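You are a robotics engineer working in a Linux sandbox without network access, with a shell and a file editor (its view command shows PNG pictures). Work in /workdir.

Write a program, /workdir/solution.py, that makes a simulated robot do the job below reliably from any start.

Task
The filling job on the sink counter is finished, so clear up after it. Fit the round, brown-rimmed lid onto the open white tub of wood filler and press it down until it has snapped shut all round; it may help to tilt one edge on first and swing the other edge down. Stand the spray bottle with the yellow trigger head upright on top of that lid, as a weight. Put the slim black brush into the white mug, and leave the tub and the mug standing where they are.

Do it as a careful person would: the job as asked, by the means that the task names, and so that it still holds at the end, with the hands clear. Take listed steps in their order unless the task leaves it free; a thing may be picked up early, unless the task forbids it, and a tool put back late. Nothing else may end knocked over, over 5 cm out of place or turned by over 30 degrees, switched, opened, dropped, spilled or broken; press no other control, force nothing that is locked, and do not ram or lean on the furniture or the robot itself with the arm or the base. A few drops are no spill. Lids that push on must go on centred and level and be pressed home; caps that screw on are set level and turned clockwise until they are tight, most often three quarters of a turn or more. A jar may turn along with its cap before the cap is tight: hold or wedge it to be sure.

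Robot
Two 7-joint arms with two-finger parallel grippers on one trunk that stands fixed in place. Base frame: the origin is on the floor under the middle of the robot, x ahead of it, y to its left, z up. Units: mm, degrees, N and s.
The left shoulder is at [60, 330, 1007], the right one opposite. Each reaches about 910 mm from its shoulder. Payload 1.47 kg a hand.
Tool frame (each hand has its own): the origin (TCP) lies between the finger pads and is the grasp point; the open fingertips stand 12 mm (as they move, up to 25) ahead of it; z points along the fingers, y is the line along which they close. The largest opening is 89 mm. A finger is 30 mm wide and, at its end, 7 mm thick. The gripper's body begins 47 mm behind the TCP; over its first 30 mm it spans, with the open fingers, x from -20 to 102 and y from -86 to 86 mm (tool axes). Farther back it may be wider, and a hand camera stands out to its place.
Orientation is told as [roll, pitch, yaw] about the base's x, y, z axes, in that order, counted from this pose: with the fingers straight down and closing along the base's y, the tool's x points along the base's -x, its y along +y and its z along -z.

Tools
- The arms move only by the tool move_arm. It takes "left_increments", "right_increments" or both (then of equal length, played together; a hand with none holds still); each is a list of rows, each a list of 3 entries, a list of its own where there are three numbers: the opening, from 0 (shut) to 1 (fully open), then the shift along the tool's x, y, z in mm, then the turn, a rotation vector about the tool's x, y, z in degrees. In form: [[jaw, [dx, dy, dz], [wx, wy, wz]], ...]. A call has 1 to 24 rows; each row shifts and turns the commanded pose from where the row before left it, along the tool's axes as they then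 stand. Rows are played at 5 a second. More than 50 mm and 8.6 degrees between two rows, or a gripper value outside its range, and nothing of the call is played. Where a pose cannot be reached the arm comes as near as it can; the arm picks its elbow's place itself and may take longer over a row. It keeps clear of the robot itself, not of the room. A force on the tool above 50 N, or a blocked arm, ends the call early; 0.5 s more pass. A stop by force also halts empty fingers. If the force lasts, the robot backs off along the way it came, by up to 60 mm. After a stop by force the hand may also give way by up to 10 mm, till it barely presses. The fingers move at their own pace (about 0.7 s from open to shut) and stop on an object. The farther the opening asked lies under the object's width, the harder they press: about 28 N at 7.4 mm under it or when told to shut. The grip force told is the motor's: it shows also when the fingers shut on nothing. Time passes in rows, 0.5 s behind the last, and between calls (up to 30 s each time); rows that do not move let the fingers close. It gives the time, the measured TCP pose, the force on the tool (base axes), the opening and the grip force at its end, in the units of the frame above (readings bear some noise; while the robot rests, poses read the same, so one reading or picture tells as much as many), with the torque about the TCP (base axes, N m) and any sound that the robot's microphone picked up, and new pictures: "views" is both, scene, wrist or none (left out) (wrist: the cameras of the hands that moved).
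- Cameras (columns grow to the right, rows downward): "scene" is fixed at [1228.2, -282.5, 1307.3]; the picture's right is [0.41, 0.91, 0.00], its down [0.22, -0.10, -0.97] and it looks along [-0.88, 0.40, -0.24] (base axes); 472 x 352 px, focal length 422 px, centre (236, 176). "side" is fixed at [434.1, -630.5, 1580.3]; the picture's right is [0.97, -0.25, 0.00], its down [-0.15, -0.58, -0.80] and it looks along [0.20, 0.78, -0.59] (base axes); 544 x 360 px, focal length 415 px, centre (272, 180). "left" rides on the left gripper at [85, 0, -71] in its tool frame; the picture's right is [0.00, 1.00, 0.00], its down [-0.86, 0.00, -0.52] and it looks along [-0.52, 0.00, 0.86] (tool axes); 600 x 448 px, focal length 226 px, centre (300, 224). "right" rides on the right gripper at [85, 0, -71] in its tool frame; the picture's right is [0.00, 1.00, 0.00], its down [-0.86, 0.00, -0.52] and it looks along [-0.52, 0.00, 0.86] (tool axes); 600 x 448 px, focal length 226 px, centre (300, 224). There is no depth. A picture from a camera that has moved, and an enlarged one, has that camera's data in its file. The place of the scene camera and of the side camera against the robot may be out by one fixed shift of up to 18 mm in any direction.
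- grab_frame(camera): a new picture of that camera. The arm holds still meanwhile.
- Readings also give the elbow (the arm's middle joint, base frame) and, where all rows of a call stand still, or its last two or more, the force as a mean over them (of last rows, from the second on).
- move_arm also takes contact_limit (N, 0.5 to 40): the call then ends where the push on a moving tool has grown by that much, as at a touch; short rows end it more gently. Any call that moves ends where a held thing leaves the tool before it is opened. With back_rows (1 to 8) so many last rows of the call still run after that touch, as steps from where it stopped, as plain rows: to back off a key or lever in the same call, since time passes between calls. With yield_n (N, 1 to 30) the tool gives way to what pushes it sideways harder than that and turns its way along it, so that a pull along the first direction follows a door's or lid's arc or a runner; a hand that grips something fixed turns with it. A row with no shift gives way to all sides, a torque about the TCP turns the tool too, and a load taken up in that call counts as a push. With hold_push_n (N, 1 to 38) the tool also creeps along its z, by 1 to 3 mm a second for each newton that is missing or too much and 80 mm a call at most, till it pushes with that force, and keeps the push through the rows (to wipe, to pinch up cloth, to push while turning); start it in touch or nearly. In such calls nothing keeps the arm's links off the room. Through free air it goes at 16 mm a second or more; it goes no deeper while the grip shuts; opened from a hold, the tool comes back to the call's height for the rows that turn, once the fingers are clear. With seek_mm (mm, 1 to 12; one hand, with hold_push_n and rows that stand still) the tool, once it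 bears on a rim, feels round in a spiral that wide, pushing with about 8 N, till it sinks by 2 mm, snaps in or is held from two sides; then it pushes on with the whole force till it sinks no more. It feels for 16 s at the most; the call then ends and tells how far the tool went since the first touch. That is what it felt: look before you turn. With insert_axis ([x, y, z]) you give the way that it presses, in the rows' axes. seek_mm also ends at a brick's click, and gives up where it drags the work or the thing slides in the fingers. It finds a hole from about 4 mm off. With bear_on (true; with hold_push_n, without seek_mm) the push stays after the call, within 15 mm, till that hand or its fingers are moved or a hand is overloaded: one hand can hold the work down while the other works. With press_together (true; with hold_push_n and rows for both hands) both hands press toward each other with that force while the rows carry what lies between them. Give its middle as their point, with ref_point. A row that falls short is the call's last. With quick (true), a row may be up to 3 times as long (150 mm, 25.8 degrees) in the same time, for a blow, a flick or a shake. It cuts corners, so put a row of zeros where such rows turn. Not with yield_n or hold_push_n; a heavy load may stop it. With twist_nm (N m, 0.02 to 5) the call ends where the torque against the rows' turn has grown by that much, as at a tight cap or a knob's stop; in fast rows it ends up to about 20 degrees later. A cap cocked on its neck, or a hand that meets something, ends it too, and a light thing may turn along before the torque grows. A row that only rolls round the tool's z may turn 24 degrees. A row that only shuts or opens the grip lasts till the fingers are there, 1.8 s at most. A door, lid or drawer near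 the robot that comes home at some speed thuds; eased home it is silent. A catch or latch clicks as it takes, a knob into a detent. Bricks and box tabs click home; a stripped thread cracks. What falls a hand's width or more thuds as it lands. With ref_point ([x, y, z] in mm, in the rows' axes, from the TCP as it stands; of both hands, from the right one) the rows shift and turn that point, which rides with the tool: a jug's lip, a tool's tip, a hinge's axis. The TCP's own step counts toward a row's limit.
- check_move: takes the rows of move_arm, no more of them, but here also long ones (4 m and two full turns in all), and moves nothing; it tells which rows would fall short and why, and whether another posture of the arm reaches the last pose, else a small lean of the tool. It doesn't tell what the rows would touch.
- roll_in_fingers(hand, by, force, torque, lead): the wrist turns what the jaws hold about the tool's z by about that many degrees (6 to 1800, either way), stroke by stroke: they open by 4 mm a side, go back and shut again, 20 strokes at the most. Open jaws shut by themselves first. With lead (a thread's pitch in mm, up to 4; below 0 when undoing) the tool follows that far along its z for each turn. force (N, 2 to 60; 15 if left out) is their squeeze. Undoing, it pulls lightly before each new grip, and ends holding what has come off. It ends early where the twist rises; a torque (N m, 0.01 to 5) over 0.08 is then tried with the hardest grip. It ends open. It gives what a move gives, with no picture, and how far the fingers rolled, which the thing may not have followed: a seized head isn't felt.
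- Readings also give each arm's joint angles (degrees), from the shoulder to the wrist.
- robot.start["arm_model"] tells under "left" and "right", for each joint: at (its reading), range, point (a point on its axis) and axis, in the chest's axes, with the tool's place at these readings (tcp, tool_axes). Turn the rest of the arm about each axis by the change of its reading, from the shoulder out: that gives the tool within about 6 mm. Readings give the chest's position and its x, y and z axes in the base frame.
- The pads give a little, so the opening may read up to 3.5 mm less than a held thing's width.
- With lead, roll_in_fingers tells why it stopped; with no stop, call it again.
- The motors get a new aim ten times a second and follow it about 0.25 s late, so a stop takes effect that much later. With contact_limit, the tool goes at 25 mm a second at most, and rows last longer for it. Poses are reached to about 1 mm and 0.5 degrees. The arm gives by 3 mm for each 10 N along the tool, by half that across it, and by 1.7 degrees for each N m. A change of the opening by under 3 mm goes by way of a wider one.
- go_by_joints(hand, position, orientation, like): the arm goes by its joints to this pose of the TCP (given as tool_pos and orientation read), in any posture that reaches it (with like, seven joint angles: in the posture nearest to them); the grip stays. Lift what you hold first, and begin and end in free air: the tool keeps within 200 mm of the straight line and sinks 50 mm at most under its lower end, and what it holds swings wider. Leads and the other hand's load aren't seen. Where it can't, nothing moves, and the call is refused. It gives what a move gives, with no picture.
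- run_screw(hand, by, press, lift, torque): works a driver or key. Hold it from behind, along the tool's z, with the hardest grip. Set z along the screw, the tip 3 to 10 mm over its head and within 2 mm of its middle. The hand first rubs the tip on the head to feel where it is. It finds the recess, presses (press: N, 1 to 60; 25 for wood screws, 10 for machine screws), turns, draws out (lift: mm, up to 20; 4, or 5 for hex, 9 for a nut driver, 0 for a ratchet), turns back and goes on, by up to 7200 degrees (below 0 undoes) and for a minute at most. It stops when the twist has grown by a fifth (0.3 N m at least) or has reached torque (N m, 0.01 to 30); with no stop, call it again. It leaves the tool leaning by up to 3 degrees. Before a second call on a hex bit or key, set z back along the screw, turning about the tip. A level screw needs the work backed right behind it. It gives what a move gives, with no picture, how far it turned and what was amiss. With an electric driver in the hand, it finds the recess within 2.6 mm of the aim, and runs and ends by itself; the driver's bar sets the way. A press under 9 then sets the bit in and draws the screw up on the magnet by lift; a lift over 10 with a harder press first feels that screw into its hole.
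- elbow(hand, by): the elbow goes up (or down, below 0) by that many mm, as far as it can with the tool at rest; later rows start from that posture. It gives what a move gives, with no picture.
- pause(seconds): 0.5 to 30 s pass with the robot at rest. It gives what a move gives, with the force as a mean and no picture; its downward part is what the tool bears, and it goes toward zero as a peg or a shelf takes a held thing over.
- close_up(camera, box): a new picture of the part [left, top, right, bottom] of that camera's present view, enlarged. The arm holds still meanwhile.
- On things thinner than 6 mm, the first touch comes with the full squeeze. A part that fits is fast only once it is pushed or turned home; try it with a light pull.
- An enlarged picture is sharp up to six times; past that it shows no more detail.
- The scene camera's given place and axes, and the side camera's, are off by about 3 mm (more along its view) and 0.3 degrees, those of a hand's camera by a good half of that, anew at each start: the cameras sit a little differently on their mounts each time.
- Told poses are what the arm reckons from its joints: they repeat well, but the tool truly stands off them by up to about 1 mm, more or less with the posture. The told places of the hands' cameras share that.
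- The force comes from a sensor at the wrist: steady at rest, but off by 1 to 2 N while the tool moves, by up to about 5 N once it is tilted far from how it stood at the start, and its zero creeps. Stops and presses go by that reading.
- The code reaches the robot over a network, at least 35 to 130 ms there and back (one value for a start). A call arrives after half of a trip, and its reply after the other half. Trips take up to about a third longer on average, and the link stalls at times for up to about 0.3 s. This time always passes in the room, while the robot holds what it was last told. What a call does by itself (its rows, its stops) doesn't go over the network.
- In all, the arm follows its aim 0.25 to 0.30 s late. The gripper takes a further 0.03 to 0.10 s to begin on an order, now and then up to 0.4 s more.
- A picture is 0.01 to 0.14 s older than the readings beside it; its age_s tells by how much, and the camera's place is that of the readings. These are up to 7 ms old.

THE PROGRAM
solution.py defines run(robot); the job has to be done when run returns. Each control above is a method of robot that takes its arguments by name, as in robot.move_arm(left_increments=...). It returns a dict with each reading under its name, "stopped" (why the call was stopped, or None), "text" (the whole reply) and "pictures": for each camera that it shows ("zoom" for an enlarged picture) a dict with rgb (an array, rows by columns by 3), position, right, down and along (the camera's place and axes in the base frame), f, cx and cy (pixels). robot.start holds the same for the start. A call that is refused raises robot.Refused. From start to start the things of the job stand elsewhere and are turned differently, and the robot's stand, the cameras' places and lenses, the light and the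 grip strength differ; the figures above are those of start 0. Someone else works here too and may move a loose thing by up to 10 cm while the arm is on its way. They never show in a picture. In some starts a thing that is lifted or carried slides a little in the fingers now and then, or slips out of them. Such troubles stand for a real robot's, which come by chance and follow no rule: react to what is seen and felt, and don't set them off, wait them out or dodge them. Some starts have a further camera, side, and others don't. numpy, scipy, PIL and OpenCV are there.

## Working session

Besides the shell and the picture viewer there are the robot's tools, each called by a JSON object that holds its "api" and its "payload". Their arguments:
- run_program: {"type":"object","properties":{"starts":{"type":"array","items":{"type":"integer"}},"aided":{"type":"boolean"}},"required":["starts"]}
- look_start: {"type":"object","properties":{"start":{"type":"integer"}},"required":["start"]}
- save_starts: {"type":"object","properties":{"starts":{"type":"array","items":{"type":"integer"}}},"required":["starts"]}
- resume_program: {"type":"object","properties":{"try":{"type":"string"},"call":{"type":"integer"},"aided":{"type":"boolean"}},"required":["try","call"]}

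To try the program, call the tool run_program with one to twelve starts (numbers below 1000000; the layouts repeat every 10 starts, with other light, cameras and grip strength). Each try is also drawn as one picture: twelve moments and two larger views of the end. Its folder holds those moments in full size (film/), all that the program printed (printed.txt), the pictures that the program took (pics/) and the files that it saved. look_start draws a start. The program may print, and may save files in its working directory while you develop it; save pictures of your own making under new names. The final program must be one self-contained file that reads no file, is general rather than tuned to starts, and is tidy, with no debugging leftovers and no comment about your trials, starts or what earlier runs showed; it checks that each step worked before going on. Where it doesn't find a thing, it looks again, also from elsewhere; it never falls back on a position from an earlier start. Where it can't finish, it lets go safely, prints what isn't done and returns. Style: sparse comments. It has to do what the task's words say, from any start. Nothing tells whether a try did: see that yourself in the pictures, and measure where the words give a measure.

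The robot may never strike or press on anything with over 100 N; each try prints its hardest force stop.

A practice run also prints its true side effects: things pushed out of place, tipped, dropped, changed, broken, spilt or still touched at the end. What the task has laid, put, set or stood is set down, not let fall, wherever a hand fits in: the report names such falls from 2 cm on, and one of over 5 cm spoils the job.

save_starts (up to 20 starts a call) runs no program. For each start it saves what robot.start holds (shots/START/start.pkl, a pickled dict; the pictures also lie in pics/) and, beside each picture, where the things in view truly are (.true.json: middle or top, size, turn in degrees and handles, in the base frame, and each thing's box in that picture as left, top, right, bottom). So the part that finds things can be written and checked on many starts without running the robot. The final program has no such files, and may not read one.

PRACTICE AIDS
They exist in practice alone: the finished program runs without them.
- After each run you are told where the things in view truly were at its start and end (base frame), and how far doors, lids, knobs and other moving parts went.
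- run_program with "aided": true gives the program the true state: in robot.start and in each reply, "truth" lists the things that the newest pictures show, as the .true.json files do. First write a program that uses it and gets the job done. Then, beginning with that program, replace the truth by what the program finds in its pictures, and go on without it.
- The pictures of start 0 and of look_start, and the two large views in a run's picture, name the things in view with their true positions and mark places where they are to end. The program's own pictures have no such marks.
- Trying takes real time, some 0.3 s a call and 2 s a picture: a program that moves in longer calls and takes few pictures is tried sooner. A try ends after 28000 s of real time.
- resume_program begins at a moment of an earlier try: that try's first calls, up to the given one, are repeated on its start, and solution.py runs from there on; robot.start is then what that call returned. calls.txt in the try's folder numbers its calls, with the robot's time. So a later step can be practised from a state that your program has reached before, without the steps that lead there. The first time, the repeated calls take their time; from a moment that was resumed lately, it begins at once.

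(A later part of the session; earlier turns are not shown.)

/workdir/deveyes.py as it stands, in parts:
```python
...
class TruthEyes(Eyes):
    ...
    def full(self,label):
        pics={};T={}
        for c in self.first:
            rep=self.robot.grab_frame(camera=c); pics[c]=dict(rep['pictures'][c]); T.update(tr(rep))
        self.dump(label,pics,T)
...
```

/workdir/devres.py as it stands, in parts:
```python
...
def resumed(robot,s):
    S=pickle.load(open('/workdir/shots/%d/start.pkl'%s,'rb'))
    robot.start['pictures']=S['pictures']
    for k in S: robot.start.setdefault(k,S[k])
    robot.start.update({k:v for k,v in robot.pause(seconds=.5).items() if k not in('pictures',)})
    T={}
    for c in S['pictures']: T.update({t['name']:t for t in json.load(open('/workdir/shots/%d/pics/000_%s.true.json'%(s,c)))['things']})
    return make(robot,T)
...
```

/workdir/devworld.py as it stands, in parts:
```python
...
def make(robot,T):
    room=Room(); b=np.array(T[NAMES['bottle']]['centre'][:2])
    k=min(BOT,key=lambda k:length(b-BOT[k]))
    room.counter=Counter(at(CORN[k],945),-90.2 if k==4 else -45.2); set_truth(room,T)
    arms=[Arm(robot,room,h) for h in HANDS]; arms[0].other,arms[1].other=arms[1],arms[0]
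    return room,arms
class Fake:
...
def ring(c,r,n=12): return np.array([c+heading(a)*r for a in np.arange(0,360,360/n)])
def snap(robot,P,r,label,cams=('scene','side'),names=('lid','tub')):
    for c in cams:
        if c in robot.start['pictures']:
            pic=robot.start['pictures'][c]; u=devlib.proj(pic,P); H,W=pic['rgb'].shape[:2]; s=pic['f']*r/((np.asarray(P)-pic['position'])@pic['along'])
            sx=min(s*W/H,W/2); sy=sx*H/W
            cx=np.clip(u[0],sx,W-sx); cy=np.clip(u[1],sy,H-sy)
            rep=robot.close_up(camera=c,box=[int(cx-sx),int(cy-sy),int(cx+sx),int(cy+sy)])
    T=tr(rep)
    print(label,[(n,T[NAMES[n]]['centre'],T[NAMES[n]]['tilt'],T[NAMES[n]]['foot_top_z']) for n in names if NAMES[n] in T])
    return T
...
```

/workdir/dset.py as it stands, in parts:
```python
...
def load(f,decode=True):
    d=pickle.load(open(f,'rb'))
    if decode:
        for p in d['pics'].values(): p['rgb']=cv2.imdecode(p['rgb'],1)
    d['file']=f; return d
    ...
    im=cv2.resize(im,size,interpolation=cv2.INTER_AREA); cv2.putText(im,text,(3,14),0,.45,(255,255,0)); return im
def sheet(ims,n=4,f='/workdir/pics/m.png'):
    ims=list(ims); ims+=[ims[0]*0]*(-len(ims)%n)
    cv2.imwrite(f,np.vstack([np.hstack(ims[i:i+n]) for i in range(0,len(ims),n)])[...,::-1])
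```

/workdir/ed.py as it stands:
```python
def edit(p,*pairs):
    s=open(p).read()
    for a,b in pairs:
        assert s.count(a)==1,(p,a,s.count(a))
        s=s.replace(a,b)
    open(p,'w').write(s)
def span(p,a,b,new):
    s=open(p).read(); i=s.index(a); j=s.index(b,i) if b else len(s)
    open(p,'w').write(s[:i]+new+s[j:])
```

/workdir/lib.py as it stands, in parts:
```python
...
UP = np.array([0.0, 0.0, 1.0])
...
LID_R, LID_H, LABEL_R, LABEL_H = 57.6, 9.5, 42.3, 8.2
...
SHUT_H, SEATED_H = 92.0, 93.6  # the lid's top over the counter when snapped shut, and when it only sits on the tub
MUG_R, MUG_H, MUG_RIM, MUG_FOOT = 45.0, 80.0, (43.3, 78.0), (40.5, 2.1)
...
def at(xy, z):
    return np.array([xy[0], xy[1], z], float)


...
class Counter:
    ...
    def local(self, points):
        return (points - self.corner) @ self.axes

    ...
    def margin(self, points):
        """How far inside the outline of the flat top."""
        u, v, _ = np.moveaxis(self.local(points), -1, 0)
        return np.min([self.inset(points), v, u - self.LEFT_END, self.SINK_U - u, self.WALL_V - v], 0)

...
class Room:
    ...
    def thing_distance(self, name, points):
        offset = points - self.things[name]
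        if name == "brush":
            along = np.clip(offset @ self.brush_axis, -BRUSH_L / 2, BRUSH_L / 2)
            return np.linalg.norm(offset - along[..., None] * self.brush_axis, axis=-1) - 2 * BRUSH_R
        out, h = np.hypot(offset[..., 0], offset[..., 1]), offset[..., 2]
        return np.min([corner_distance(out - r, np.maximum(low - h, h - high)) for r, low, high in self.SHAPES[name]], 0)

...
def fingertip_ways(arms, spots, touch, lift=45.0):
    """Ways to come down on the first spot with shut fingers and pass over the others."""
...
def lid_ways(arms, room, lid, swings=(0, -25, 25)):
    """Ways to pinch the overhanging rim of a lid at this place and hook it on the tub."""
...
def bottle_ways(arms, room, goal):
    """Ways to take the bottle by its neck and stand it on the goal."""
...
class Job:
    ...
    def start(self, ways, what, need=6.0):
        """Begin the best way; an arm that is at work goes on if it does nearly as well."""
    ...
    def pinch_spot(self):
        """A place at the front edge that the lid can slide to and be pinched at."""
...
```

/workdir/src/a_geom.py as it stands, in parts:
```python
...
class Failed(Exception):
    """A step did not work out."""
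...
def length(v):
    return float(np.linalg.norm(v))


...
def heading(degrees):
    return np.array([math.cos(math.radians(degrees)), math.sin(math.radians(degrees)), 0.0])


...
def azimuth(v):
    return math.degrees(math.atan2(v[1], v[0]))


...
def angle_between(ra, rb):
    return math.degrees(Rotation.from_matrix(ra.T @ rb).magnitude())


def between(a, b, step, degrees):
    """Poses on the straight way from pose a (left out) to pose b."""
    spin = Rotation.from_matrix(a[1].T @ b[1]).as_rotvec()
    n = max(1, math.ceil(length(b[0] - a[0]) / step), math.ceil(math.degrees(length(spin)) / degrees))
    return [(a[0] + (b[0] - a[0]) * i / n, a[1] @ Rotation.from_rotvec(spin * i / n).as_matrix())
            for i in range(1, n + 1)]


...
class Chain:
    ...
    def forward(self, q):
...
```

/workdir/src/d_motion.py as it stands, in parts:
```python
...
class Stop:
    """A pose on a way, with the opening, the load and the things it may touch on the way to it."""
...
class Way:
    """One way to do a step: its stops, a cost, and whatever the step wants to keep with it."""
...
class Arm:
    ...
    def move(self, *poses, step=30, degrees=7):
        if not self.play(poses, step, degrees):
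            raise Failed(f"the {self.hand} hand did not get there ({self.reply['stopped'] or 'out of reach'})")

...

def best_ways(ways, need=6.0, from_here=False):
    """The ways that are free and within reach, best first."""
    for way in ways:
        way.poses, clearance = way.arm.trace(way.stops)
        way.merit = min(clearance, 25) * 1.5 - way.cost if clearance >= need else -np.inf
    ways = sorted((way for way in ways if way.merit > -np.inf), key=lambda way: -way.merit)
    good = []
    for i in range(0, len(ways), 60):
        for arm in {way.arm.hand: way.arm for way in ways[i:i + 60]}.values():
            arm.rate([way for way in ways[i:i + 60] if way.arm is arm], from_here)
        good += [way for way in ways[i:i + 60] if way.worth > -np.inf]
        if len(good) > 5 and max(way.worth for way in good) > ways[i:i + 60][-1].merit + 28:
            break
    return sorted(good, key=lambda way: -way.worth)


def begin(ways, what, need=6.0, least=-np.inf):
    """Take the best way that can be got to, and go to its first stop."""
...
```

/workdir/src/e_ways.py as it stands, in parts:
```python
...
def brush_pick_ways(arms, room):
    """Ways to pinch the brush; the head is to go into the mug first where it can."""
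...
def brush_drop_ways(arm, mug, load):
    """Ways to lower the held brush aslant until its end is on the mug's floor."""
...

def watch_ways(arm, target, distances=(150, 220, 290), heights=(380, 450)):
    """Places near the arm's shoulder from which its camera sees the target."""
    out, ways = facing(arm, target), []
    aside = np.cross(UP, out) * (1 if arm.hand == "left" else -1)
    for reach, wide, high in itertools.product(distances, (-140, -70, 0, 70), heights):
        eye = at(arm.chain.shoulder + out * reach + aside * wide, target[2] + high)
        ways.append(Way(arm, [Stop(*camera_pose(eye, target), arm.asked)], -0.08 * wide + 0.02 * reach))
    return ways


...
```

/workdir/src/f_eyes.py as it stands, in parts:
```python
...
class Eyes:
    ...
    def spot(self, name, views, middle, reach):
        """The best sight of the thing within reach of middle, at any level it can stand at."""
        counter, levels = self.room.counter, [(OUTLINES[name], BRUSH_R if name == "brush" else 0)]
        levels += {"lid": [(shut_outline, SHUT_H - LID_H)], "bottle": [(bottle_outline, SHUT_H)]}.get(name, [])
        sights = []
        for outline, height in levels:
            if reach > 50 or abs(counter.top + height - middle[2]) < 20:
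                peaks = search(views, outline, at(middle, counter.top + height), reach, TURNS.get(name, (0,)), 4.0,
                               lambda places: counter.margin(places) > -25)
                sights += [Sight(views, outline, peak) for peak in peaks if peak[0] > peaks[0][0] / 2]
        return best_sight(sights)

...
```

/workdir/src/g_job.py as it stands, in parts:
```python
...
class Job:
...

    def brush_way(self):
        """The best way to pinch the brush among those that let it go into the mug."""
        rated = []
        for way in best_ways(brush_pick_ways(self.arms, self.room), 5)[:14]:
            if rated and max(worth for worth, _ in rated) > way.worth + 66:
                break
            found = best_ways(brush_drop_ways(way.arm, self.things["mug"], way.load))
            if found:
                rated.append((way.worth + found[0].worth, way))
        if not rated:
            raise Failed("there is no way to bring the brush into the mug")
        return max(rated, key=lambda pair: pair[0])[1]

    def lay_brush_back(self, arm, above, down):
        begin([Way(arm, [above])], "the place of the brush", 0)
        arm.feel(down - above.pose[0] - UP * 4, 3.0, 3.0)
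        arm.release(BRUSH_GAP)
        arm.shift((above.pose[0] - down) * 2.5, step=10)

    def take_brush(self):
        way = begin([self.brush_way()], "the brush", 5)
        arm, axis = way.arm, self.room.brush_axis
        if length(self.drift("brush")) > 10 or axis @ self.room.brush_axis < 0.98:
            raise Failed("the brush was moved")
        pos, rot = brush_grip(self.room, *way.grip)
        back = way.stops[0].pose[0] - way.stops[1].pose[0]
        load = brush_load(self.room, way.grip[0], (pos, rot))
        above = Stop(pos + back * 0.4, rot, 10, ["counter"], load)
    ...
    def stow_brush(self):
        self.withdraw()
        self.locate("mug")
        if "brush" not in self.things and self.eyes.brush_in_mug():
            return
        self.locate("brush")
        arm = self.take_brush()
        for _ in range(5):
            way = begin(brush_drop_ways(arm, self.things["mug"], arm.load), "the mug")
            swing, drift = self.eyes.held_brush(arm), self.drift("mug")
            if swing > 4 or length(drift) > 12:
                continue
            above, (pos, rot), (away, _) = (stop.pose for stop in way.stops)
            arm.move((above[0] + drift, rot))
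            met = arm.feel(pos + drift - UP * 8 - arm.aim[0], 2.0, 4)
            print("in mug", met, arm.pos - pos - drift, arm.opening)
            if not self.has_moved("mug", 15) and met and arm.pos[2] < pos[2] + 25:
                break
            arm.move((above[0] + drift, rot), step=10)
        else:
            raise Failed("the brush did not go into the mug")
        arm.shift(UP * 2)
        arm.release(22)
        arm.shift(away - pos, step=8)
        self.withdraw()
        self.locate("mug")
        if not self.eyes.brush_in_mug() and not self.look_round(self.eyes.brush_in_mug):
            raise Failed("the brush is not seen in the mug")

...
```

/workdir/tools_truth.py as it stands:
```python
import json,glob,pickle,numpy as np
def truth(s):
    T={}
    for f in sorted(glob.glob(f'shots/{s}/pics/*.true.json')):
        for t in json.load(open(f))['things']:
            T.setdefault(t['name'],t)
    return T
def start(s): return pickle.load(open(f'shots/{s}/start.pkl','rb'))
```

{"api": "run_program", "payload": {"starts": [21,27,4,2,10,36], "aided": true}}

```text
start 21: the program ran to its end; ended at 363 s after 342 calls; force stops 0; side effects: none; picture: runs/035_start21/film.png
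truly, at the start (base frame, mm): wood filler tub middle [685.0, -174.0, 990.0], turned -143.0 degrees; spray bottle of green cleaner middle [617.0, 182.0, 1064.0], turned -45.0 degrees; lid middle [535.0, -238.0, 950.0], turned -45.0 degrees; black detail brush middle [571.0, -26.0, 949.0], turned 65.0 degrees; enamel mug middle [723.0, -1.0, 985.0], turned -45.0 degrees; spray trigger middle [597.0, 202.0, 1196.0], turned to -0.0 degrees (shut 0.0, open 18.0); spray head middle [612.0, 187.0, 1100.0], turned -45.0 degrees
truly, at the end (base frame, mm): wood filler tub middle [684.0, -173.0, 990.0], turned -144.0 degrees; spray bottle of green cleaner middle [684.0, -174.0, 1157.0], turned -54.0 degrees; lid middle [684.0, -173.0, 1033.0], turned -46.0 degrees; black detail brush middle [728.0, 13.0, 1004.0], turned 170.0 degrees; enamel mug middle [722.0, -1.0, 985.0], turned -45.0 degrees; spray trigger middle [667.0, -151.0, 1289.0], turned to -0.0 degrees (shut 0.0, open 18.0); spray head middle [680.0, -168.0, 1193.0], turned -54.0 degrees
truly, parts that move: spray trigger turns from 0 (shut) to 18 (open) degrees: -0 at the start, -0 to -0 on the way, -0 at the end; swing spout turns from -35 (shut) to 70 (open) degrees: 0 at the start, 0 to 0 on the way, 0 at the end; hot tap turns from 0 (shut) to 85 (open) degrees: 0 at the start, 0 to 0 on the way, 0 at the end; cold tap turns from 0 (shut) to 85 (open) degrees: 0 at the start, 0 to 0 on the way, 0 at the end
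234s #195 the bottle was moved
end 361s 342 calls

start 27: the program ran to its end; ended at 399 s after 374 calls; force stops 0; side effects: none; picture: runs/035_start27/film.png
truly, at the start (base frame, mm): wood filler tub middle [714.0, -143.0, 990.0], turned 45.0 degrees; spray bottle of green cleaner middle [695.0, 175.0, 1064.0], turned -45.0 degrees; lid middle [613.0, -245.0, 950.0], turned -45.0 degrees; black detail brush middle [658.0, -60.0, 949.0], turned 51.0 degrees; enamel mug middle [774.0, 28.0, 985.0], turned -42.0 degrees; spray trigger middle [675.0, 195.0, 1196.0], turned to -0.0 degrees (shut 0.0, open 18.0); spray head middle [690.0, 180.0, 1100.0], turned -45.0 degrees
truly, at the end (base frame, mm): wood filler tub middle [713.0, -142.0, 990.0], turned 44.0 degrees; spray bottle of green cleaner middle [714.0, -139.0, 1157.0], turned -68.0 degrees; lid middle [713.0, -142.0, 1033.0], turned -46.0 degrees; black detail brush middle [736.0, 37.0, 1011.0], turned 21.0 degrees; enamel mug middle [775.0, 28.0, 985.0], turned -42.0 degrees; spray head middle [711.0, -132.0, 1193.0], turned -67.0 degrees; spray trigger middle [703.0, -112.0, 1289.0], turned to -0.0 degrees (shut 0.0, open 18.0)
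truly, parts that move: spray trigger turns from 0 (shut) to 18 (open) degrees: -0 at the start, -0 to -0 on the way, -0 at the end; swing spout turns from -35 (shut) to 70 (open) degrees: 0 at the start, 0 to 0 on the way, 0 at the end; hot tap turns from 0 (shut) to 85 (open) degrees: 0 at the start, 0 to 0 on the way, 0 at the end; cold tap turns from 0 (shut) to 85 (open) degrees: 0 at the start, 0 to 0 on the way, 0 at the end
244s #208 the bottle has slid in the fingers
end 397s 373 calls

start 4: the program ran to its end; ended at 334 s after 320 calls; force stops 0; side effects: none; picture: runs/035_start4/film.png
truly, at the start (base frame, mm): wood filler tub middle [420.0, -569.0, 990.0], turned -90.0 degrees; spray bottle of green cleaner middle [615.0, -320.0, 1064.0], turned -90.0 degrees; lid middle [260.0, -559.0, 950.0], turned -90.0 degrees; black detail brush middle [438.0, -374.0, 949.0], turned 101.0 degrees; enamel mug middle [560.0, -524.0, 985.0], turned -90.0 degrees; spray head middle [615.0, -313.0, 1100.0], turned -90.0 degrees; spray trigger middle [615.0, -291.0, 1196.0], turned to -0.0 degrees (shut 0.0, open 18.0)
truly, at the end (base frame, mm): wood filler tub middle [419.0, -568.0, 990.0], turned -90.0 degrees; spray bottle of green cleaner middle [418.0, -567.0, 1158.0], turned -92.0 degrees; lid middle [419.0, -567.0, 1034.0], turned -90.0 degrees; black detail brush middle [555.0, -527.0, 1002.0], turned -92.0 degrees; enamel mug middle [560.0, -523.0, 985.0], turned -90.0 degrees; spray trigger middle [419.0, -539.0, 1290.0], turned to -0.0 degrees (shut 0.0, open 18.0); spray head middle [418.0, -560.0, 1195.0], turned -92.0 degrees
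truly, parts that move: spray trigger turns from 0 (shut) to 18 (open) degrees: -0 at the start, -0 to -0 on the way, -0 at the end; swing spout turns from -35 (shut) to 70 (open) degrees: 0 at the start, 0 to 0 on the way, 0 at the end; hot tap turns from 0 (shut) to 85 (open) degrees: 0 at the start, 0 to 0 on the way, 0 at the end; cold tap turns from 0 (shut) to 85 (open) degrees: 0 at the start, 0 to 0 on the way, 0 at the end
end 331s 320 calls

start 2: the program ran to its end; ended at 359 s after 355 calls; force stops 0; side effects: none; picture: runs/035_start2/film.png
truly, at the start (base frame, mm): wood filler tub middle [664.0, -128.0, 990.0], turned 20.0 degrees; spray bottle of green cleaner middle [611.0, 188.0, 1064.0], turned -45.0 degrees; lid middle [529.0, -232.0, 950.0], turned -45.0 degrees; black detail brush middle [567.0, 45.0, 949.0], turned 87.0 degrees; enamel mug middle [716.0, 5.0, 985.0], turned -45.0 degrees; spray trigger middle [590.0, 209.0, 1196.0], turned to -0.0 degrees (shut 0.0, open 18.0); spray head middle [606.0, 194.0, 1100.0], turned -45.0 degrees
truly, at the end (base frame, mm): wood filler tub middle [663.0, -126.0, 990.0], turned 21.0 degrees; spray bottle of green cleaner middle [664.0, -128.0, 1157.0], turned -57.0 degrees; lid middle [663.0, -126.0, 1033.0], turned -46.0 degrees; black detail brush middle [776.0, -497.0, 662.0], turned 168.0 degrees; enamel mug middle [716.0, 5.0, 985.0], turned -46.0 degrees; spray trigger middle [648.0, -103.0, 1289.0], turned to -0.0 degrees (shut 0.0, open 18.0); spray head middle [660.0, -121.0, 1193.0], turned -57.0 degrees
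truly, parts that move: spray trigger turns from 0 (shut) to 18 (open) degrees: -0 at the start, -0 to -0 on the way, -0 at the end; swing spout turns from -35 (shut) to 70 (open) degrees: 0 at the start, 0 to 0 on the way, 0 at the end; hot tap turns from 0 (shut) to 85 (open) degrees: 0 at the start, 0 to 0 on the way, 0 at the end; cold tap turns from 0 (shut) to 85 (open) degrees: 0 at the start, 0 to 0 on the way, 0 at the end
305s #280 the brush slipped out of the fingers
313s #300 there is no way to bring the brush into the mug
313s #308 there is no way to bring the brush into the mug
313s #316 there is no way to bring the brush into the mug
313s #324 there is no way to bring the brush into the mug
313s #332 there is no way to bring the brush into the mug
313s #340 there is no way to bring the brush into the mug
313s #348 there is no way to bring the brush into the mug
313s #355 Not done: putting the brush into the mug.
end 313s 355 calls

start 10: the program ran to its end; ended at 366 s after 365 calls; force stops 0; side effects: none; picture: runs/035_start10/film.png
truly, at the start (base frame, mm): wood filler tub middle [685.0, -109.0, 990.0], turned 164.0 degrees; spray bottle of green cleaner middle [662.0, 207.0, 1064.0], turned -45.0 degrees; lid middle [581.0, -213.0, 950.0], turned -45.0 degrees; black detail brush middle [638.0, 60.0, 949.0], turned -123.0 degrees; enamel mug middle [768.0, 24.0, 985.0], turned -45.0 degrees; spray trigger middle [642.0, 228.0, 1196.0], turned to -0.0 degrees (shut 0.0, open 18.0); spray head middle [657.0, 213.0, 1100.0], turned -45.0 degrees
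truly, at the end (base frame, mm): wood filler tub middle [680.0, -107.0, 990.0], turned 163.0 degrees; spray bottle of green cleaner middle [678.0, -110.0, 1157.0], turned -52.0 degrees; lid middle [680.0, -107.0, 1033.0], turned -46.0 degrees; black detail brush middle [757.0, 14.0, 1001.0], turned -99.0 degrees; enamel mug middle [768.0, 24.0, 985.0], turned -45.0 degrees; spray trigger middle [660.0, -87.0, 1289.0], turned to -0.0 degrees (shut 0.0, open 18.0); spray head middle [673.0, -104.0, 1193.0], turned -52.0 degrees
truly, parts that move: spray trigger turns from 0 (shut) to 18 (open) degrees: -0 at the start, -0 to -0 on the way, -0 at the end; swing spout turns from -35 (shut) to 70 (open) degrees: 0 at the start, 0 to 0 on the way, 0 at the end; hot tap turns from 0 (shut) to 85 (open) degrees: 0 at the start, 0 to 0 on the way, 0 at the end; cold tap turns from 0 (shut) to 85 (open) degrees: 0 at the start, 0 to 0 on the way, 0 at the end
end 364s 365 calls

start 36: the program ran to its end; ended at 379 s after 349 calls; force stops 0; side effects: none; picture: runs/035_start36/film.png
truly, at the start (base frame, mm): wood filler tub middle [654.0, -139.0, 990.0], turned -31.0 degrees; spray bottle of green cleaner middle [630.0, 169.0, 1064.0], turned -45.0 degrees; lid middle [546.0, -249.0, 950.0], turned -45.0 degrees; black detail brush middle [584.0, -13.0, 949.0], turned 62.0 degrees; enamel mug middle [771.0, -32.0, 985.0], turned 100.0 degrees; spray trigger middle [610.0, 190.0, 1196.0], turned to -0.0 degrees (shut 0.0, open 18.0); spray head middle [625.0, 175.0, 1100.0], turned -45.0 degrees
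truly, at the end (base frame, mm): wood filler tub middle [652.0, -137.0, 990.0], turned -31.0 degrees; spray bottle of green cleaner middle [656.0, -137.0, 1157.0], turned -59.0 degrees; lid middle [652.0, -137.0, 1033.0], turned -45.0 degrees; black detail brush middle [772.0, -11.0, 1015.0], turned -90.0 degrees; enamel mug middle [771.0, -32.0, 985.0], turned 100.0 degrees; spray head middle [652.0, -130.0, 1193.0], turned -59.0 degrees; spray trigger middle [641.0, -112.0, 1289.0], turned to -0.0 degrees (shut 0.0, open 18.0)
truly, parts that move: spray trigger turns from 0 (shut) to 18 (open) degrees: -0 at the start, -0 to -0 on the way, -0 at the end; swing spout turns from -35 (shut) to 70 (open) degrees: 0 at the start, 0 to 0 on the way, 0 at the end; hot tap turns from 0 (shut) to 85 (open) degrees: 0 at the start, 0 to 0 on the way, 0 at the end; cold tap turns from 0 (shut) to 85 (open) degrees: 0 at the start, 0 to 0 on the way, 0 at the end
319s #277 the brush did not come between the fingers
end 376s 349 calls
```

```bash
cd /workdir; grep -n "brush\|mug" runs/035_start2/log.txt | sed -n 4,24p | cut -c1-250; sed -n 272,290p runs/035_start2/calls.txt; ls runs/035_start2/film; grep -h ">> .*brush (" runs/035*/log.txt; grep -h "in mug\|held_brush" runs/035*/log.txt
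```

```text
11:  47s #37 L5 brush 16 [559.5  43.1 950.4] moved 0 merit 1.97 sc73/100 ri85/100 le81/100 si76/100 err [-0.5  1.2  0.4] yaw 1 0.4s
48:  275s #248 L31 mug 16 [706.2  14.6 945.2] moved 1 merit 2.18 sc48/57 ri91/100 le95/100 si90/100 err [ 0.8 -1.   0.2] 0.2s
49:  275s #252 L32 brush 16 [560.3  42.3 949.9] moved 1 merit 1.77 sc75/100 ri81/100 le81/100 si51/73 err [ 0.3  0.5 -0.1] yaw 1 0.4s
50:  285s #260 L33 brush 16 [560.4  43.6 949.9] moved 1 merit 1.92 sc74/100 ri96/100 le79/100 si53/75 err [ 0.3  1.7 -0.1] yaw 1 0.5s
51:  287s #265 L34 brush 16 [560.7  44.  949.9] moved 1 merit 1.59 sc49/53 ri90/97 le60/80 si48/68 err [ 0.7  2.2 -0.1] yaw 1 0.4s
52:  292s #272 L35 brush 16 [560.8  43.4 949.9] moved 1 merit 1.27 sc24/24 ri75/92 le60/78 si43/60 err [ 0.8  1.5 -0.1] yaw 1 0.5s
53:>> 292s #272 brush (1, 136, 15, -6, -1) right [-0.2 -0.2 -0.2]
57:>> 305s #280 the brush slipped out of the fingers
58:  313s #288 L36 mug 16 [705.7  14.5 945.2] moved 0 merit 2.09 sc49/58 ri86/97 le93/100 si87/100 err [ 0.1 -1.3  0.2] 0.2s
59:  313s #292 L37 brush_in_mug False 0.57
60:  313s #296 L38 brush 380 [623.5 233.2 949.9] moved 311 merit 1.45 sc73/100 ri77/100 le56/100 si56/100 err [-154.5  737.6   -0.1] BAD yaw 147 tilt 2 22.8s
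61:  313s #300 L39 brush 16 [624.6 232.4 949.9] moved 1 merit 0.85 sc59/100 ri58/100 le44/100 si42/100 err [-153.4  736.8   -0.1] BAD yaw 147 tilt 2 0.5s
62:>> 313s #300 there is no way to bring the brush into the mug
63:  313s #304 L40 mug 16 [705.6  14.2 945.2] moved 0 merit 2.11 sc49/58 ri87/97 le94/100 si87/100 err [ 0.  -1.6  0.2] 0.2s
64:  313s #308 L41 brush 16 [624.7 232.3 949.9] moved 0 merit 0.80 sc58/100 ri57/100 le42/100 si41/100 err [-153.3  736.7   -0.1] BAD yaw 147 tilt 2 0.5s
65:>> 313s #308 there is no way to bring the brush into the mug
66:  313s #312 L42 mug 16 [705.6  14.1 945.2] moved 0 merit 2.11 sc49/58 ri86/97 le94/100 si87/100 err [ 0.  -1.7  0.2] 0.1s
67:  313s #316 L43 brush 16 [624.7 232.1 949.9] moved 0 merit 0.85 sc58/100 ri57/100 le45/100 si42/100 err [-153.3  736.5   -0.1] BAD yaw 147 tilt 2 0.5s
68:>> 313s #316 there is no way to bring the brush into the mug
69:  313s #320 L44 mug 16 [705.6  14.2 945.2] moved 0 merit 2.09 sc48/58 ri87/97 le93/100 si87/100 err [ 0.1 -1.6  0.2] 0.2s
70:  313s #324 L45 brush 16 [624.8 232.3 949.9] moved 0 merit 0.84 sc59/100 ri57/100 le44/100 si42/100 err [-153.2  736.7   -0.1] BAD yaw 147 tilt 2 0.5s
272 291.9 s close_up
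273 293.6 s pause
274 294.7 s move_arm
275 296.9 s move_arm
276 299.1 s go_by_joints
277 300.8 s go_by_joints
278 302.4 s go_by_joints
279 303.8 s go_by_joints
280 305.4 s move_arm
281 307.6 s go_by_joints
282 309.9 s go_by_joints
283 311.3 s go_by_joints
284 312.8 s go_by_joints
285 312.9 s close_up
286 312.9 s close_up
287 313.0 s close_up
288 313.1 s close_up
289 313.4 s close_up
290 313.4 s close_up
00_0s.png
01_42s.png
02_76s.png
03_95s.png
04_115s.png
05_136s.png
06_153s.png
07_182s.png
08_221s.png
09_263s.png
10_313s.png
11_359s.png
>> 326s #319 brush (-1, 103.0, 30, -6, -1) left [0.4 0.2 0.5]
>> 292s #272 brush (1, 136, 15, -6, -1) right [-0.2 -0.2 -0.2]
>> 329s #298 brush (1, 136, 15, 0, -1) right [-0.2  0.2  0.8]
>> 364s #330 brush (1, 136, 60, 0, 1) right [ 0.2 -0.3 -0.7]
>> 342s #308 brush (1, 136, 15, 0, -1) right [0.2 0.2 0.1]
>> 289s #270 brush (-1, 103.0, 15, 0, 1) right [ 0.  -0.1  0.2]
  341s #330 L43 held_brush 1.96 0 [ 1.   5.4 -2. ]
>> 350s #337 in mug True [-0.3 -1.4 -2.3] 9.1
  341s #308 L39 held_brush 1.55 3 [-2.3 -6.   2.8]
>> 350s #315 in mug True [1. 1. 5.] 9.4
  376s #341 L42 held_brush 0.82 -3 [-3.9  5.5  1.8]
>> 384s #348 in mug True [-1.2 -2.2 -2.9] 9.1
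  356s #317 L40 held_brush 1.07 0 [-2.5 -6.7  0.5]
>> 366s #324 in mug True [0.3 3.1 4.1] 9.4
  304s #283 L36 held_brush 1.60 0 [-3.5 -6.4 -0.6]
>> 314s #290 in mug True [ 0.  -0.  -3.5] 9.1
```

View /workdir/runs/035_start2/film.png

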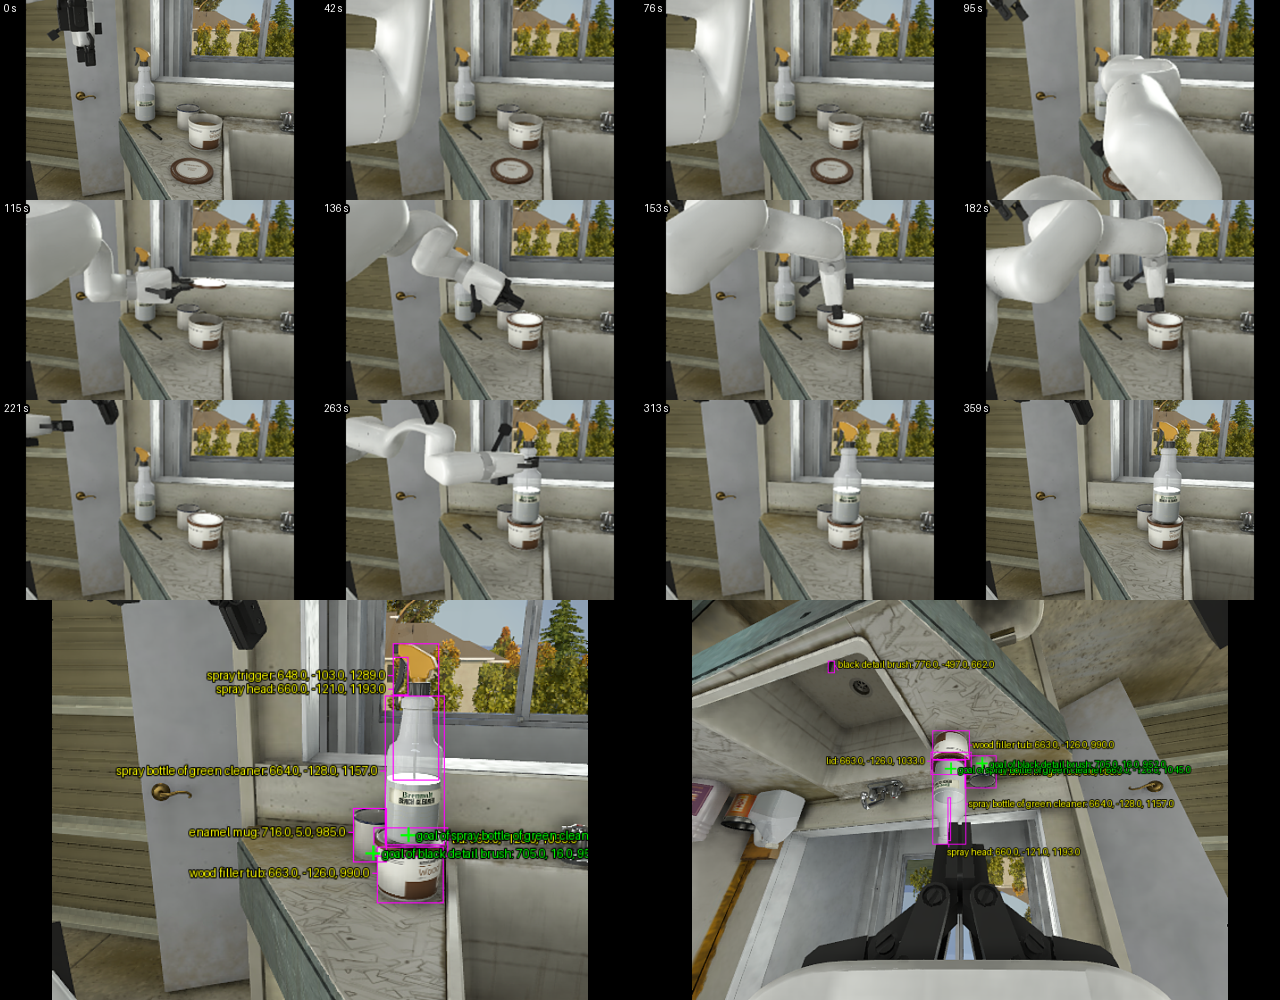

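```bash
cd /workdir && python - <<'E'
from ed import *
edit('src/e_ways.py',('''def watch_ways(''','''def brush_carry_ways(arm, mug, load, lead):
    """Ways to go on from the stops in lead straight to the mug, with the brush over the counter, and into it."""
    (pos, rot), tip, ways = lead[-1].pose, load.points[0], []
    away = at(pos + rot @ tip - mug, 0)
    beside = mug + away * min(1, 85 / length(away)) + UP * (MUG_H + 22)
    for way in brush_drop_ways(arm, mug, load):
        turns = [rot] + [pose[1] for pose in between((pos, rot), (pos, way.stops[0].pose[1]), 1, 10)]
        for via in (turns[len(turns) // 2], turns[-1]):
            ways.append(Way(arm, lead + [Stop(beside - via @ tip, via, 10, (), load)] + way.stops, way.cost + 0.8 * len(turns)))
    return ways


def watch_ways('''))
span('src/g_job.py','    def brush_way(self):','    def lay_brush_back','''    def brush_way(self):
        """The best way to pinch the brush among those that let it go into the mug, straight if it can."""
        picks, mug = best_ways(brush_pick_ways(self.arms, self.room), 5, enough=30), self.things["mug"]
        best = None
        for pick in picks[:40]:
            if best and best.worth > pick.worth - 8:
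                break
            for way in best_ways(brush_carry_ways(pick.arm, mug, pick.load, pick.stops), 5, enough=1)[:1]:
                way.worth -= pick.cost
                if not best or way.worth > best.worth:
                    best = Way(pick.arm, way.stops, grip=pick.grip, worth=way.worth)
        if best:
            return best
        for pick in picks[:14]:
            if best_ways(brush_drop_ways(pick.arm, mug, pick.load)):
                return pick
        raise Failed("there is no way to bring the brush into the mug")

    def carry_brush(self, arm):
        """Bring the held brush over the mug; gives the stops over it, in it and away from it."""
        mug, here = self.things["mug"], Stop(*arm.aim, 10, ["counter", "mug"], arm.load)
        for way in best_ways(brush_carry_ways(arm, mug, arm.load, [here]), 4, from_here=True)[:1]:
            arm.move(way.stops[1].pose, way.stops[2].pose, step=20, degrees=6)
            return way.stops[2:]
        return begin(brush_drop_ways(arm, mug, arm.load), "the mug").stops

''')
edit('src/g_job.py',('''            way = begin(brush_drop_ways(arm, self.things["mug"], arm.load), "the mug")
''','''            above, (pos, rot), (away, _) = (stop.pose for stop in self.carry_brush(arm))
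'''),('''            above, (pos, rot), (away, _) = (stop.pose for stop in way.stops)
''',''))
edit('src/d_motion.py',('def best_ways(ways, need=6.0, from_here=False):\n    """The ways that are free and within reach, best first."""',
 'def best_ways(ways, need=6.0, from_here=False, enough=6):\n    """The ways that are free and within reach, best first; the poorer ones are left out once there are enough."""'),
 ('if len(good) > 5 and','if len(good) >= enough and'))
edit('src/f_eyes.py',('lambda places: counter.margin(places) > -25)','lambda places: counter.margin(places) > (-25 if name == "lid" else 15))'))
E
./build.sh; cat t_sweep.py | head -50
```

```text
from dset import *
import time,sys
def sets(run):
    ds=[load(f) for lab in ('start','survey') for f in looks(lab,[run])]
    views=[]
    for d in ds:
        room,arms=world(d)
        for c,p in d['pics'].items():
            if c not in HANDS and d is not ds[-1]: continue
            v=View(p,c,2. if c in HANDS else 10.); v.hide(arms[0].solids()+arms[1].solids()); views.append(v)
    T={}
    for d in ds: T.update(d['truth'])
    return views,T
if __name__=='__main__':
  for run in RUNS:
    if '023' not in run: continue
    views,T=sets(run); t0=time.time()
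    for v in views: v.doubt=10
    print(run,T['lid']['centre'])
    for z in range(830,1090,25):
        pk=search(views,lid_outline,np.array([250,0,z]),800,cell=8.,allowed=lambda p:(np.hypot(p[...,0],p[...,1])<1000)&(np.hypot(p[...,0],p[...,1])>300)&(p[...,0]>-100))
        print('  ',z,[(round(float(p[0]),2),p[1][:2].round().tolist()) for p in pk])
    print(time.time()-t0)
```

```bash
cd /workdir && cat > t_plan.py <<'E'
from devworld import *
import pickle,json,sys,time,lib
np.set_printoptions(precision=0,suppress=True)
def setup(s):
    S=pickle.load(open('/workdir/shots/%d/start.pkl'%s,'rb')); T={}
    for c in S['pictures']: T.update({t['name']:t for t in json.load(open('/workdir/shots/%d/pics/000_%s.true.json'%(s,c)))['things']})
    r=Fake(S); r.Refused=KeyError
    room,_=make(r,T); job=Job(r); job.room.counter=room.counter; job.things.update(room.things); job.room.brush_axis=room.brush_axis
    middle=at(np.mean(list(job.things.values()),0),985)
    for a in job.arms: put(a,best_ways(watch_ways(a,middle),25)[0].posture)
    return job
def put(a,q):
    a.posture=q; p,R=a.chain.forward(q[None])[:2]; a.pos,a.rot=p[0],R[0]; a.aim=(p[0],R[0])
RAD={'lid':58,'tub':56,'mug':47,'bottle':44,'brush':12}
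def shuffle(job,name,rng,far=100):
    room=job.room; old=room.things[name]
    for _ in range(500):
        p=old+heading(rng.uniform(0,360))*rng.uniform(40,far); ax=heading(rng.uniform(0,360))
        pts=p+(np.linspace(-72,72,7)[:,None]*ax if name=='brush' else np.zeros((1,3)))
        if room.counter.margin(pts).min()<RAD[name]+3: continue
        if all(room.thing_distance(k,pts+UP*4).min()>RAD[name]+3-(25 if k=='mug' else 0) for k in room.things if k!=name and not(name=='tub' and k=='lid' and room.things['lid'][2]>1000)):
            room.things[name]=p
            if name=='brush': room.brush_axis=ax
            return True
def shut(job): job.things['lid']=job.things['tub']+UP*(SHUT_H-LID_H)
if __name__=='__main__':
  what=sys.argv[1]; n=int(sys.argv[2]); rng=np.random.default_rng(int(sys.argv[3]))
  for s in range(int(sys.argv[4]),int(sys.argv[5])):
    for k in range(n):
        job=setup(s); t0=time.time(); moved=''
        if what=='brush':
            shut(job); job.things['bottle']=job.things['tub']+UP*SHUT_H
            if k: moved=('brush','brush','mug')[k%3]; shuffle(job,moved,rng)
            try:
                w=job.brush_way(); out=(w.arm.hand,w.grip,len(w.stops),round(w.worth),round(angle_between(w.stops[1].pose[1],w.stops[-1].pose[1])))
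            except Failed as e: out='FAIL %s'%e
        if what=='bottle':
            if k: moved=('bottle','bottle','tub')[k%3]; shuffle(job,moved,rng)
            shut(job); w=best_ways(bottle_ways(job.arms,job.room,job.things['tub']+UP*SHUT_H),4)
            out=(w[0].arm.hand,len(w),round(w[0].worth),'head',round(azimuth(w[0].stops[1].pose[1][:,2])-job.room.counter.degrees)) if w else 'FAIL'
        if what=='lid':
            if k: moved=('lid','tub')[k%2]; shuffle(job,moved,rng)
            try:
                spot=job.pinch_spot(); f=UP*LID_H+job.room.counter.inward*10; a=best_ways(fingertip_ways(job.arms,[job.things['lid']+f,spot+f],['lid'])); d=length(spot-job.things['lid'])
                job.things['lid']=spot; w=best_ways(lid_ways(job.arms,job.room,spot),3); shut(job); m=job.things['lid']+UP*LID_H
                b=best_ways(fingertip_ways(job.arms,[m,*ring(m,44,4)],['lid','tub']))
                out=(round(d),[(x[0].arm.hand,round(x[0].worth)) if x else 'FAIL' for x in (a,w,b)])
            except Failed as e: out='FAIL %s'%e
        print(s,moved,moved and job.room.counter.local(job.things[moved])[:2],out,'%.0fs'%(time.time()-t0),flush=True)
E
export OMP_NUM_THREADS=1; (timeout 560 python t_plan.py brush 4 0 0 5 > /tmp/a.txt 2>&1 &  timeout 560 python t_plan.py brush 4 0 5 10 > /tmp/b.txt 2>&1; wait); cat /tmp/a.txt /tmp/b.txt
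```

```text
0   ('left', (-1, 103.0, 30, 0, 1), 8, 27, 94) 17s
0 brush [-116.  360.] ('left', (1, 136, 45, 0, 1), 8, 35, 115) 54s
0 mug [ 18. 473.] ('left', (-1, 103.0, 15, 0, 1), 8, 36, 109) 22s
0 brush [-178.  446.] ('left', (1, 136, 15, 0, 1), 8, 61, 125) 20s
1   ('right', (1, 136, 15, 0, 1), 8, 63, 89) 6s
1 brush [-162.  426.] FAIL there is no way to bring the brush into the mug 2s
1 mug [-86. 414.] ('right', (1, 136, 30, 0, 1), 8, 51, 89) 5s
1 brush [-98. 396.] FAIL there is no way to bring the brush into the mug 2s
2   ('left', (1, 136, 15, -6, 1), 8, 50, 86) 5s
2 brush [-150.  334.] ('left', (1, 136, 15, 0, 1), 8, 64, 116) 7s
2 mug [-128.  485.] ('left', (1, 136, 15, -6, 1), 8, 46, 86) 4s
2 brush [-122.  398.] FAIL there is no way to bring the brush into the mug 1s
3   ('left', (1, 136, 15, 0, -1), 8, 64, 91) 6s
3 brush [-147.  475.] ('left', (1, 118, 0, 6, -1), 8, 39, 114) 14s
3 mug [-38. 524.] ('left', (1, 136, 15, 0, -1), 8, 62, 95) 11s
3 brush [-122.  362.] ('left', (1, 136, 15, 0, 1), 8, 61, 119) 25s
4   ('right', (-1, 103.0, 15, 0, 1), 8, 38, 139) 27s
4 brush [-129.  287.] ('right', (1, 136, 15, 0, 1), 8, 65, 93) 4s
4 mug [-119.  496.] ('right', (-1, 103.0, 15, 0, 1), 8, 38, 116) 25s
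4 brush [-136.  402.] FAIL there is no way to bring the brush into the mug 1s
5   ('left', (1, 136, 0, 0, -1), 8, 63, 74) 5s
5 brush [-123.  456.] ('left', (1, 136, 30, 0, -1), 8, 41, 142) 53s
5 mug [-27. 512.] ('left', (1, 118, 0, 0, -1), 8, 39, 66) 61s
5 brush [-178.  468.] ('left', (-1, 103.0, 15, 0, -1), 8, 35, 112) 51s
6   ('left', (1, 136, 0, 0, -1), 8, 34, 91) 70s
6 brush [-56. 414.] FAIL there is no way to bring the brush into the mug 2s
6 mug [-31. 487.] ('left', (1, 118, 0, 0, -1), 8, 43, 106) 10s
6 brush [-67. 369.] ('left', (1, 118, 0, 6, -1), 8, 11, 81) 3s
7   ('right', (1, 136, 60, 0, 1), 8, 31, 112) 6s
7 brush [-146.  408.] FAIL there is no way to bring the brush into the mug 1s
7 mug [-121.  497.] ('right', (1, 136, 60, 0, 1), 8, 31, 112) 8s
7 brush [-136.  329.] ('left', (1, 136, 15, 0, 1), 8, 63, 109) 8s
8   ('right', (1, 136, 30, 0, 1), 8, 35, 102) 16s
8 brush [-88. 275.] ('left', (1, 136, 15, 0, -1), 8, 51, 79) 7s
8 mug [-122.  434.] FAIL there is no way to bring the brush into the mug 1s
8 brush [-123.  280.] ('left', (1, 136, 15, 0, -1), 8, 64, 100) 5s
9   ('left', (1, 118, 15, 0, 1), 8, 58, 104) 11s
9 brush [-108.  395.] ('left', (1, 136, 15, 0, -1), 8, 33, 88) 4s
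9 mug [-45. 424.] ('left', (1, 136, 30, -6, 1), 8, 41, 74) 7s
9 brush [-110.  451.] ('left', (-1, 103.0, 45, 0, 1), 8, 15, 102) 7s
```

```bash
cd /workdir && cat > t_pick.py <<'E'
from t_plan import *
import matplotlib; matplotlib.use('Agg'); import matplotlib.pyplot as plt
rng=np.random.default_rng(1); fig,ax=plt.subplots(2,5,figsize=(16,8)); nf=0
for s in range(10):
    job=setup(s); shut(job); job.things['bottle']=job.things['tub']+UP*SHUT_H; b0=job.things['brush']; L=job.room.counter.local; A=ax.flat[s]
    for k,r in (('tub',58),('mug',45),('mug',76)): A.add_patch(plt.Circle(L(job.things[k])[:2],r,fill=False))
    A.plot([0,-355,-355,85,85],[0,503,578,578,0],'k'); A.set_aspect(1); A.set_ylim(150,600); A.set_xlim(-360,90)
    for k in range(14):
        job.things['brush']=b0; shuffle(job,'brush',rng,130)
        picks=best_ways(brush_pick_ways(job.arms,job.room),5,enough=1); e=L(job.things['brush']+np.array([[-72],[72]])*job.room.brush_axis)
        A.plot(e[:,0],e[:,1],'g' if picks else 'r'); A.plot(*e[1,:2],'go' if picks else 'ro',ms=3); nf+=not picks
print(nf); plt.tight_layout(); plt.savefig('pics/m.png',dpi=80)
E
OMP_NUM_THREADS=1 timeout 570 python t_pick.py
```

```text
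Traceback (most recent call last):
  File "/workdir/t_pick.py", line 2, in <module>
    import matplotlib; matplotlib.use('Agg'); import matplotlib.pyplot as plt
    ^^^^^^^^^^^^^^^^^
ModuleNotFoundError: No module named 'matplotlib'
```

```bash
cd /workdir && cat > t_pick.py <<'E'
from t_plan import *
from dset import sheet
rng=np.random.default_rng(1); nf=0; ims=[]
P=lambda p:(int((p[0]+360)*.7),int((600-p[1])*.7))
for s in range(10):
    job=setup(s); shut(job); job.things['bottle']=job.things['tub']+UP*SHUT_H; b0=job.things['brush']; L=job.room.counter.local; im=np.full((330,320,3),255,np.uint8)
    for k,r in (('tub',58),('mug',45),('mug',76)): cv2.circle(im,P(L(job.things[k])),int(r*.7),(0,0,0))
    cv2.polylines(im,[np.array([P(p) for p in zip([0,-355,-355,85,85],[0,503,578,578,0])])],True,(0,0,0))
    for k in range(12):
        job.things['brush']=b0; shuffle(job,'brush',rng,130)
        picks=best_ways(brush_pick_ways(job.arms,job.room),5,enough=1); e=L(job.things['brush']+np.array([[-72],[72]])*job.room.brush_axis)
        c=(0,160,0) if picks else (255,0,0); cv2.line(im,P(e[0]),P(e[1]),c,1,16); cv2.circle(im,P(e[1]),3,c,-1); nf+=not picks
    ims.append(im)
print(nf); sheet(ims,5)
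E
OMP_NUM_THREADS=1 timeout 570 python t_pick.py
```

```text
36
```

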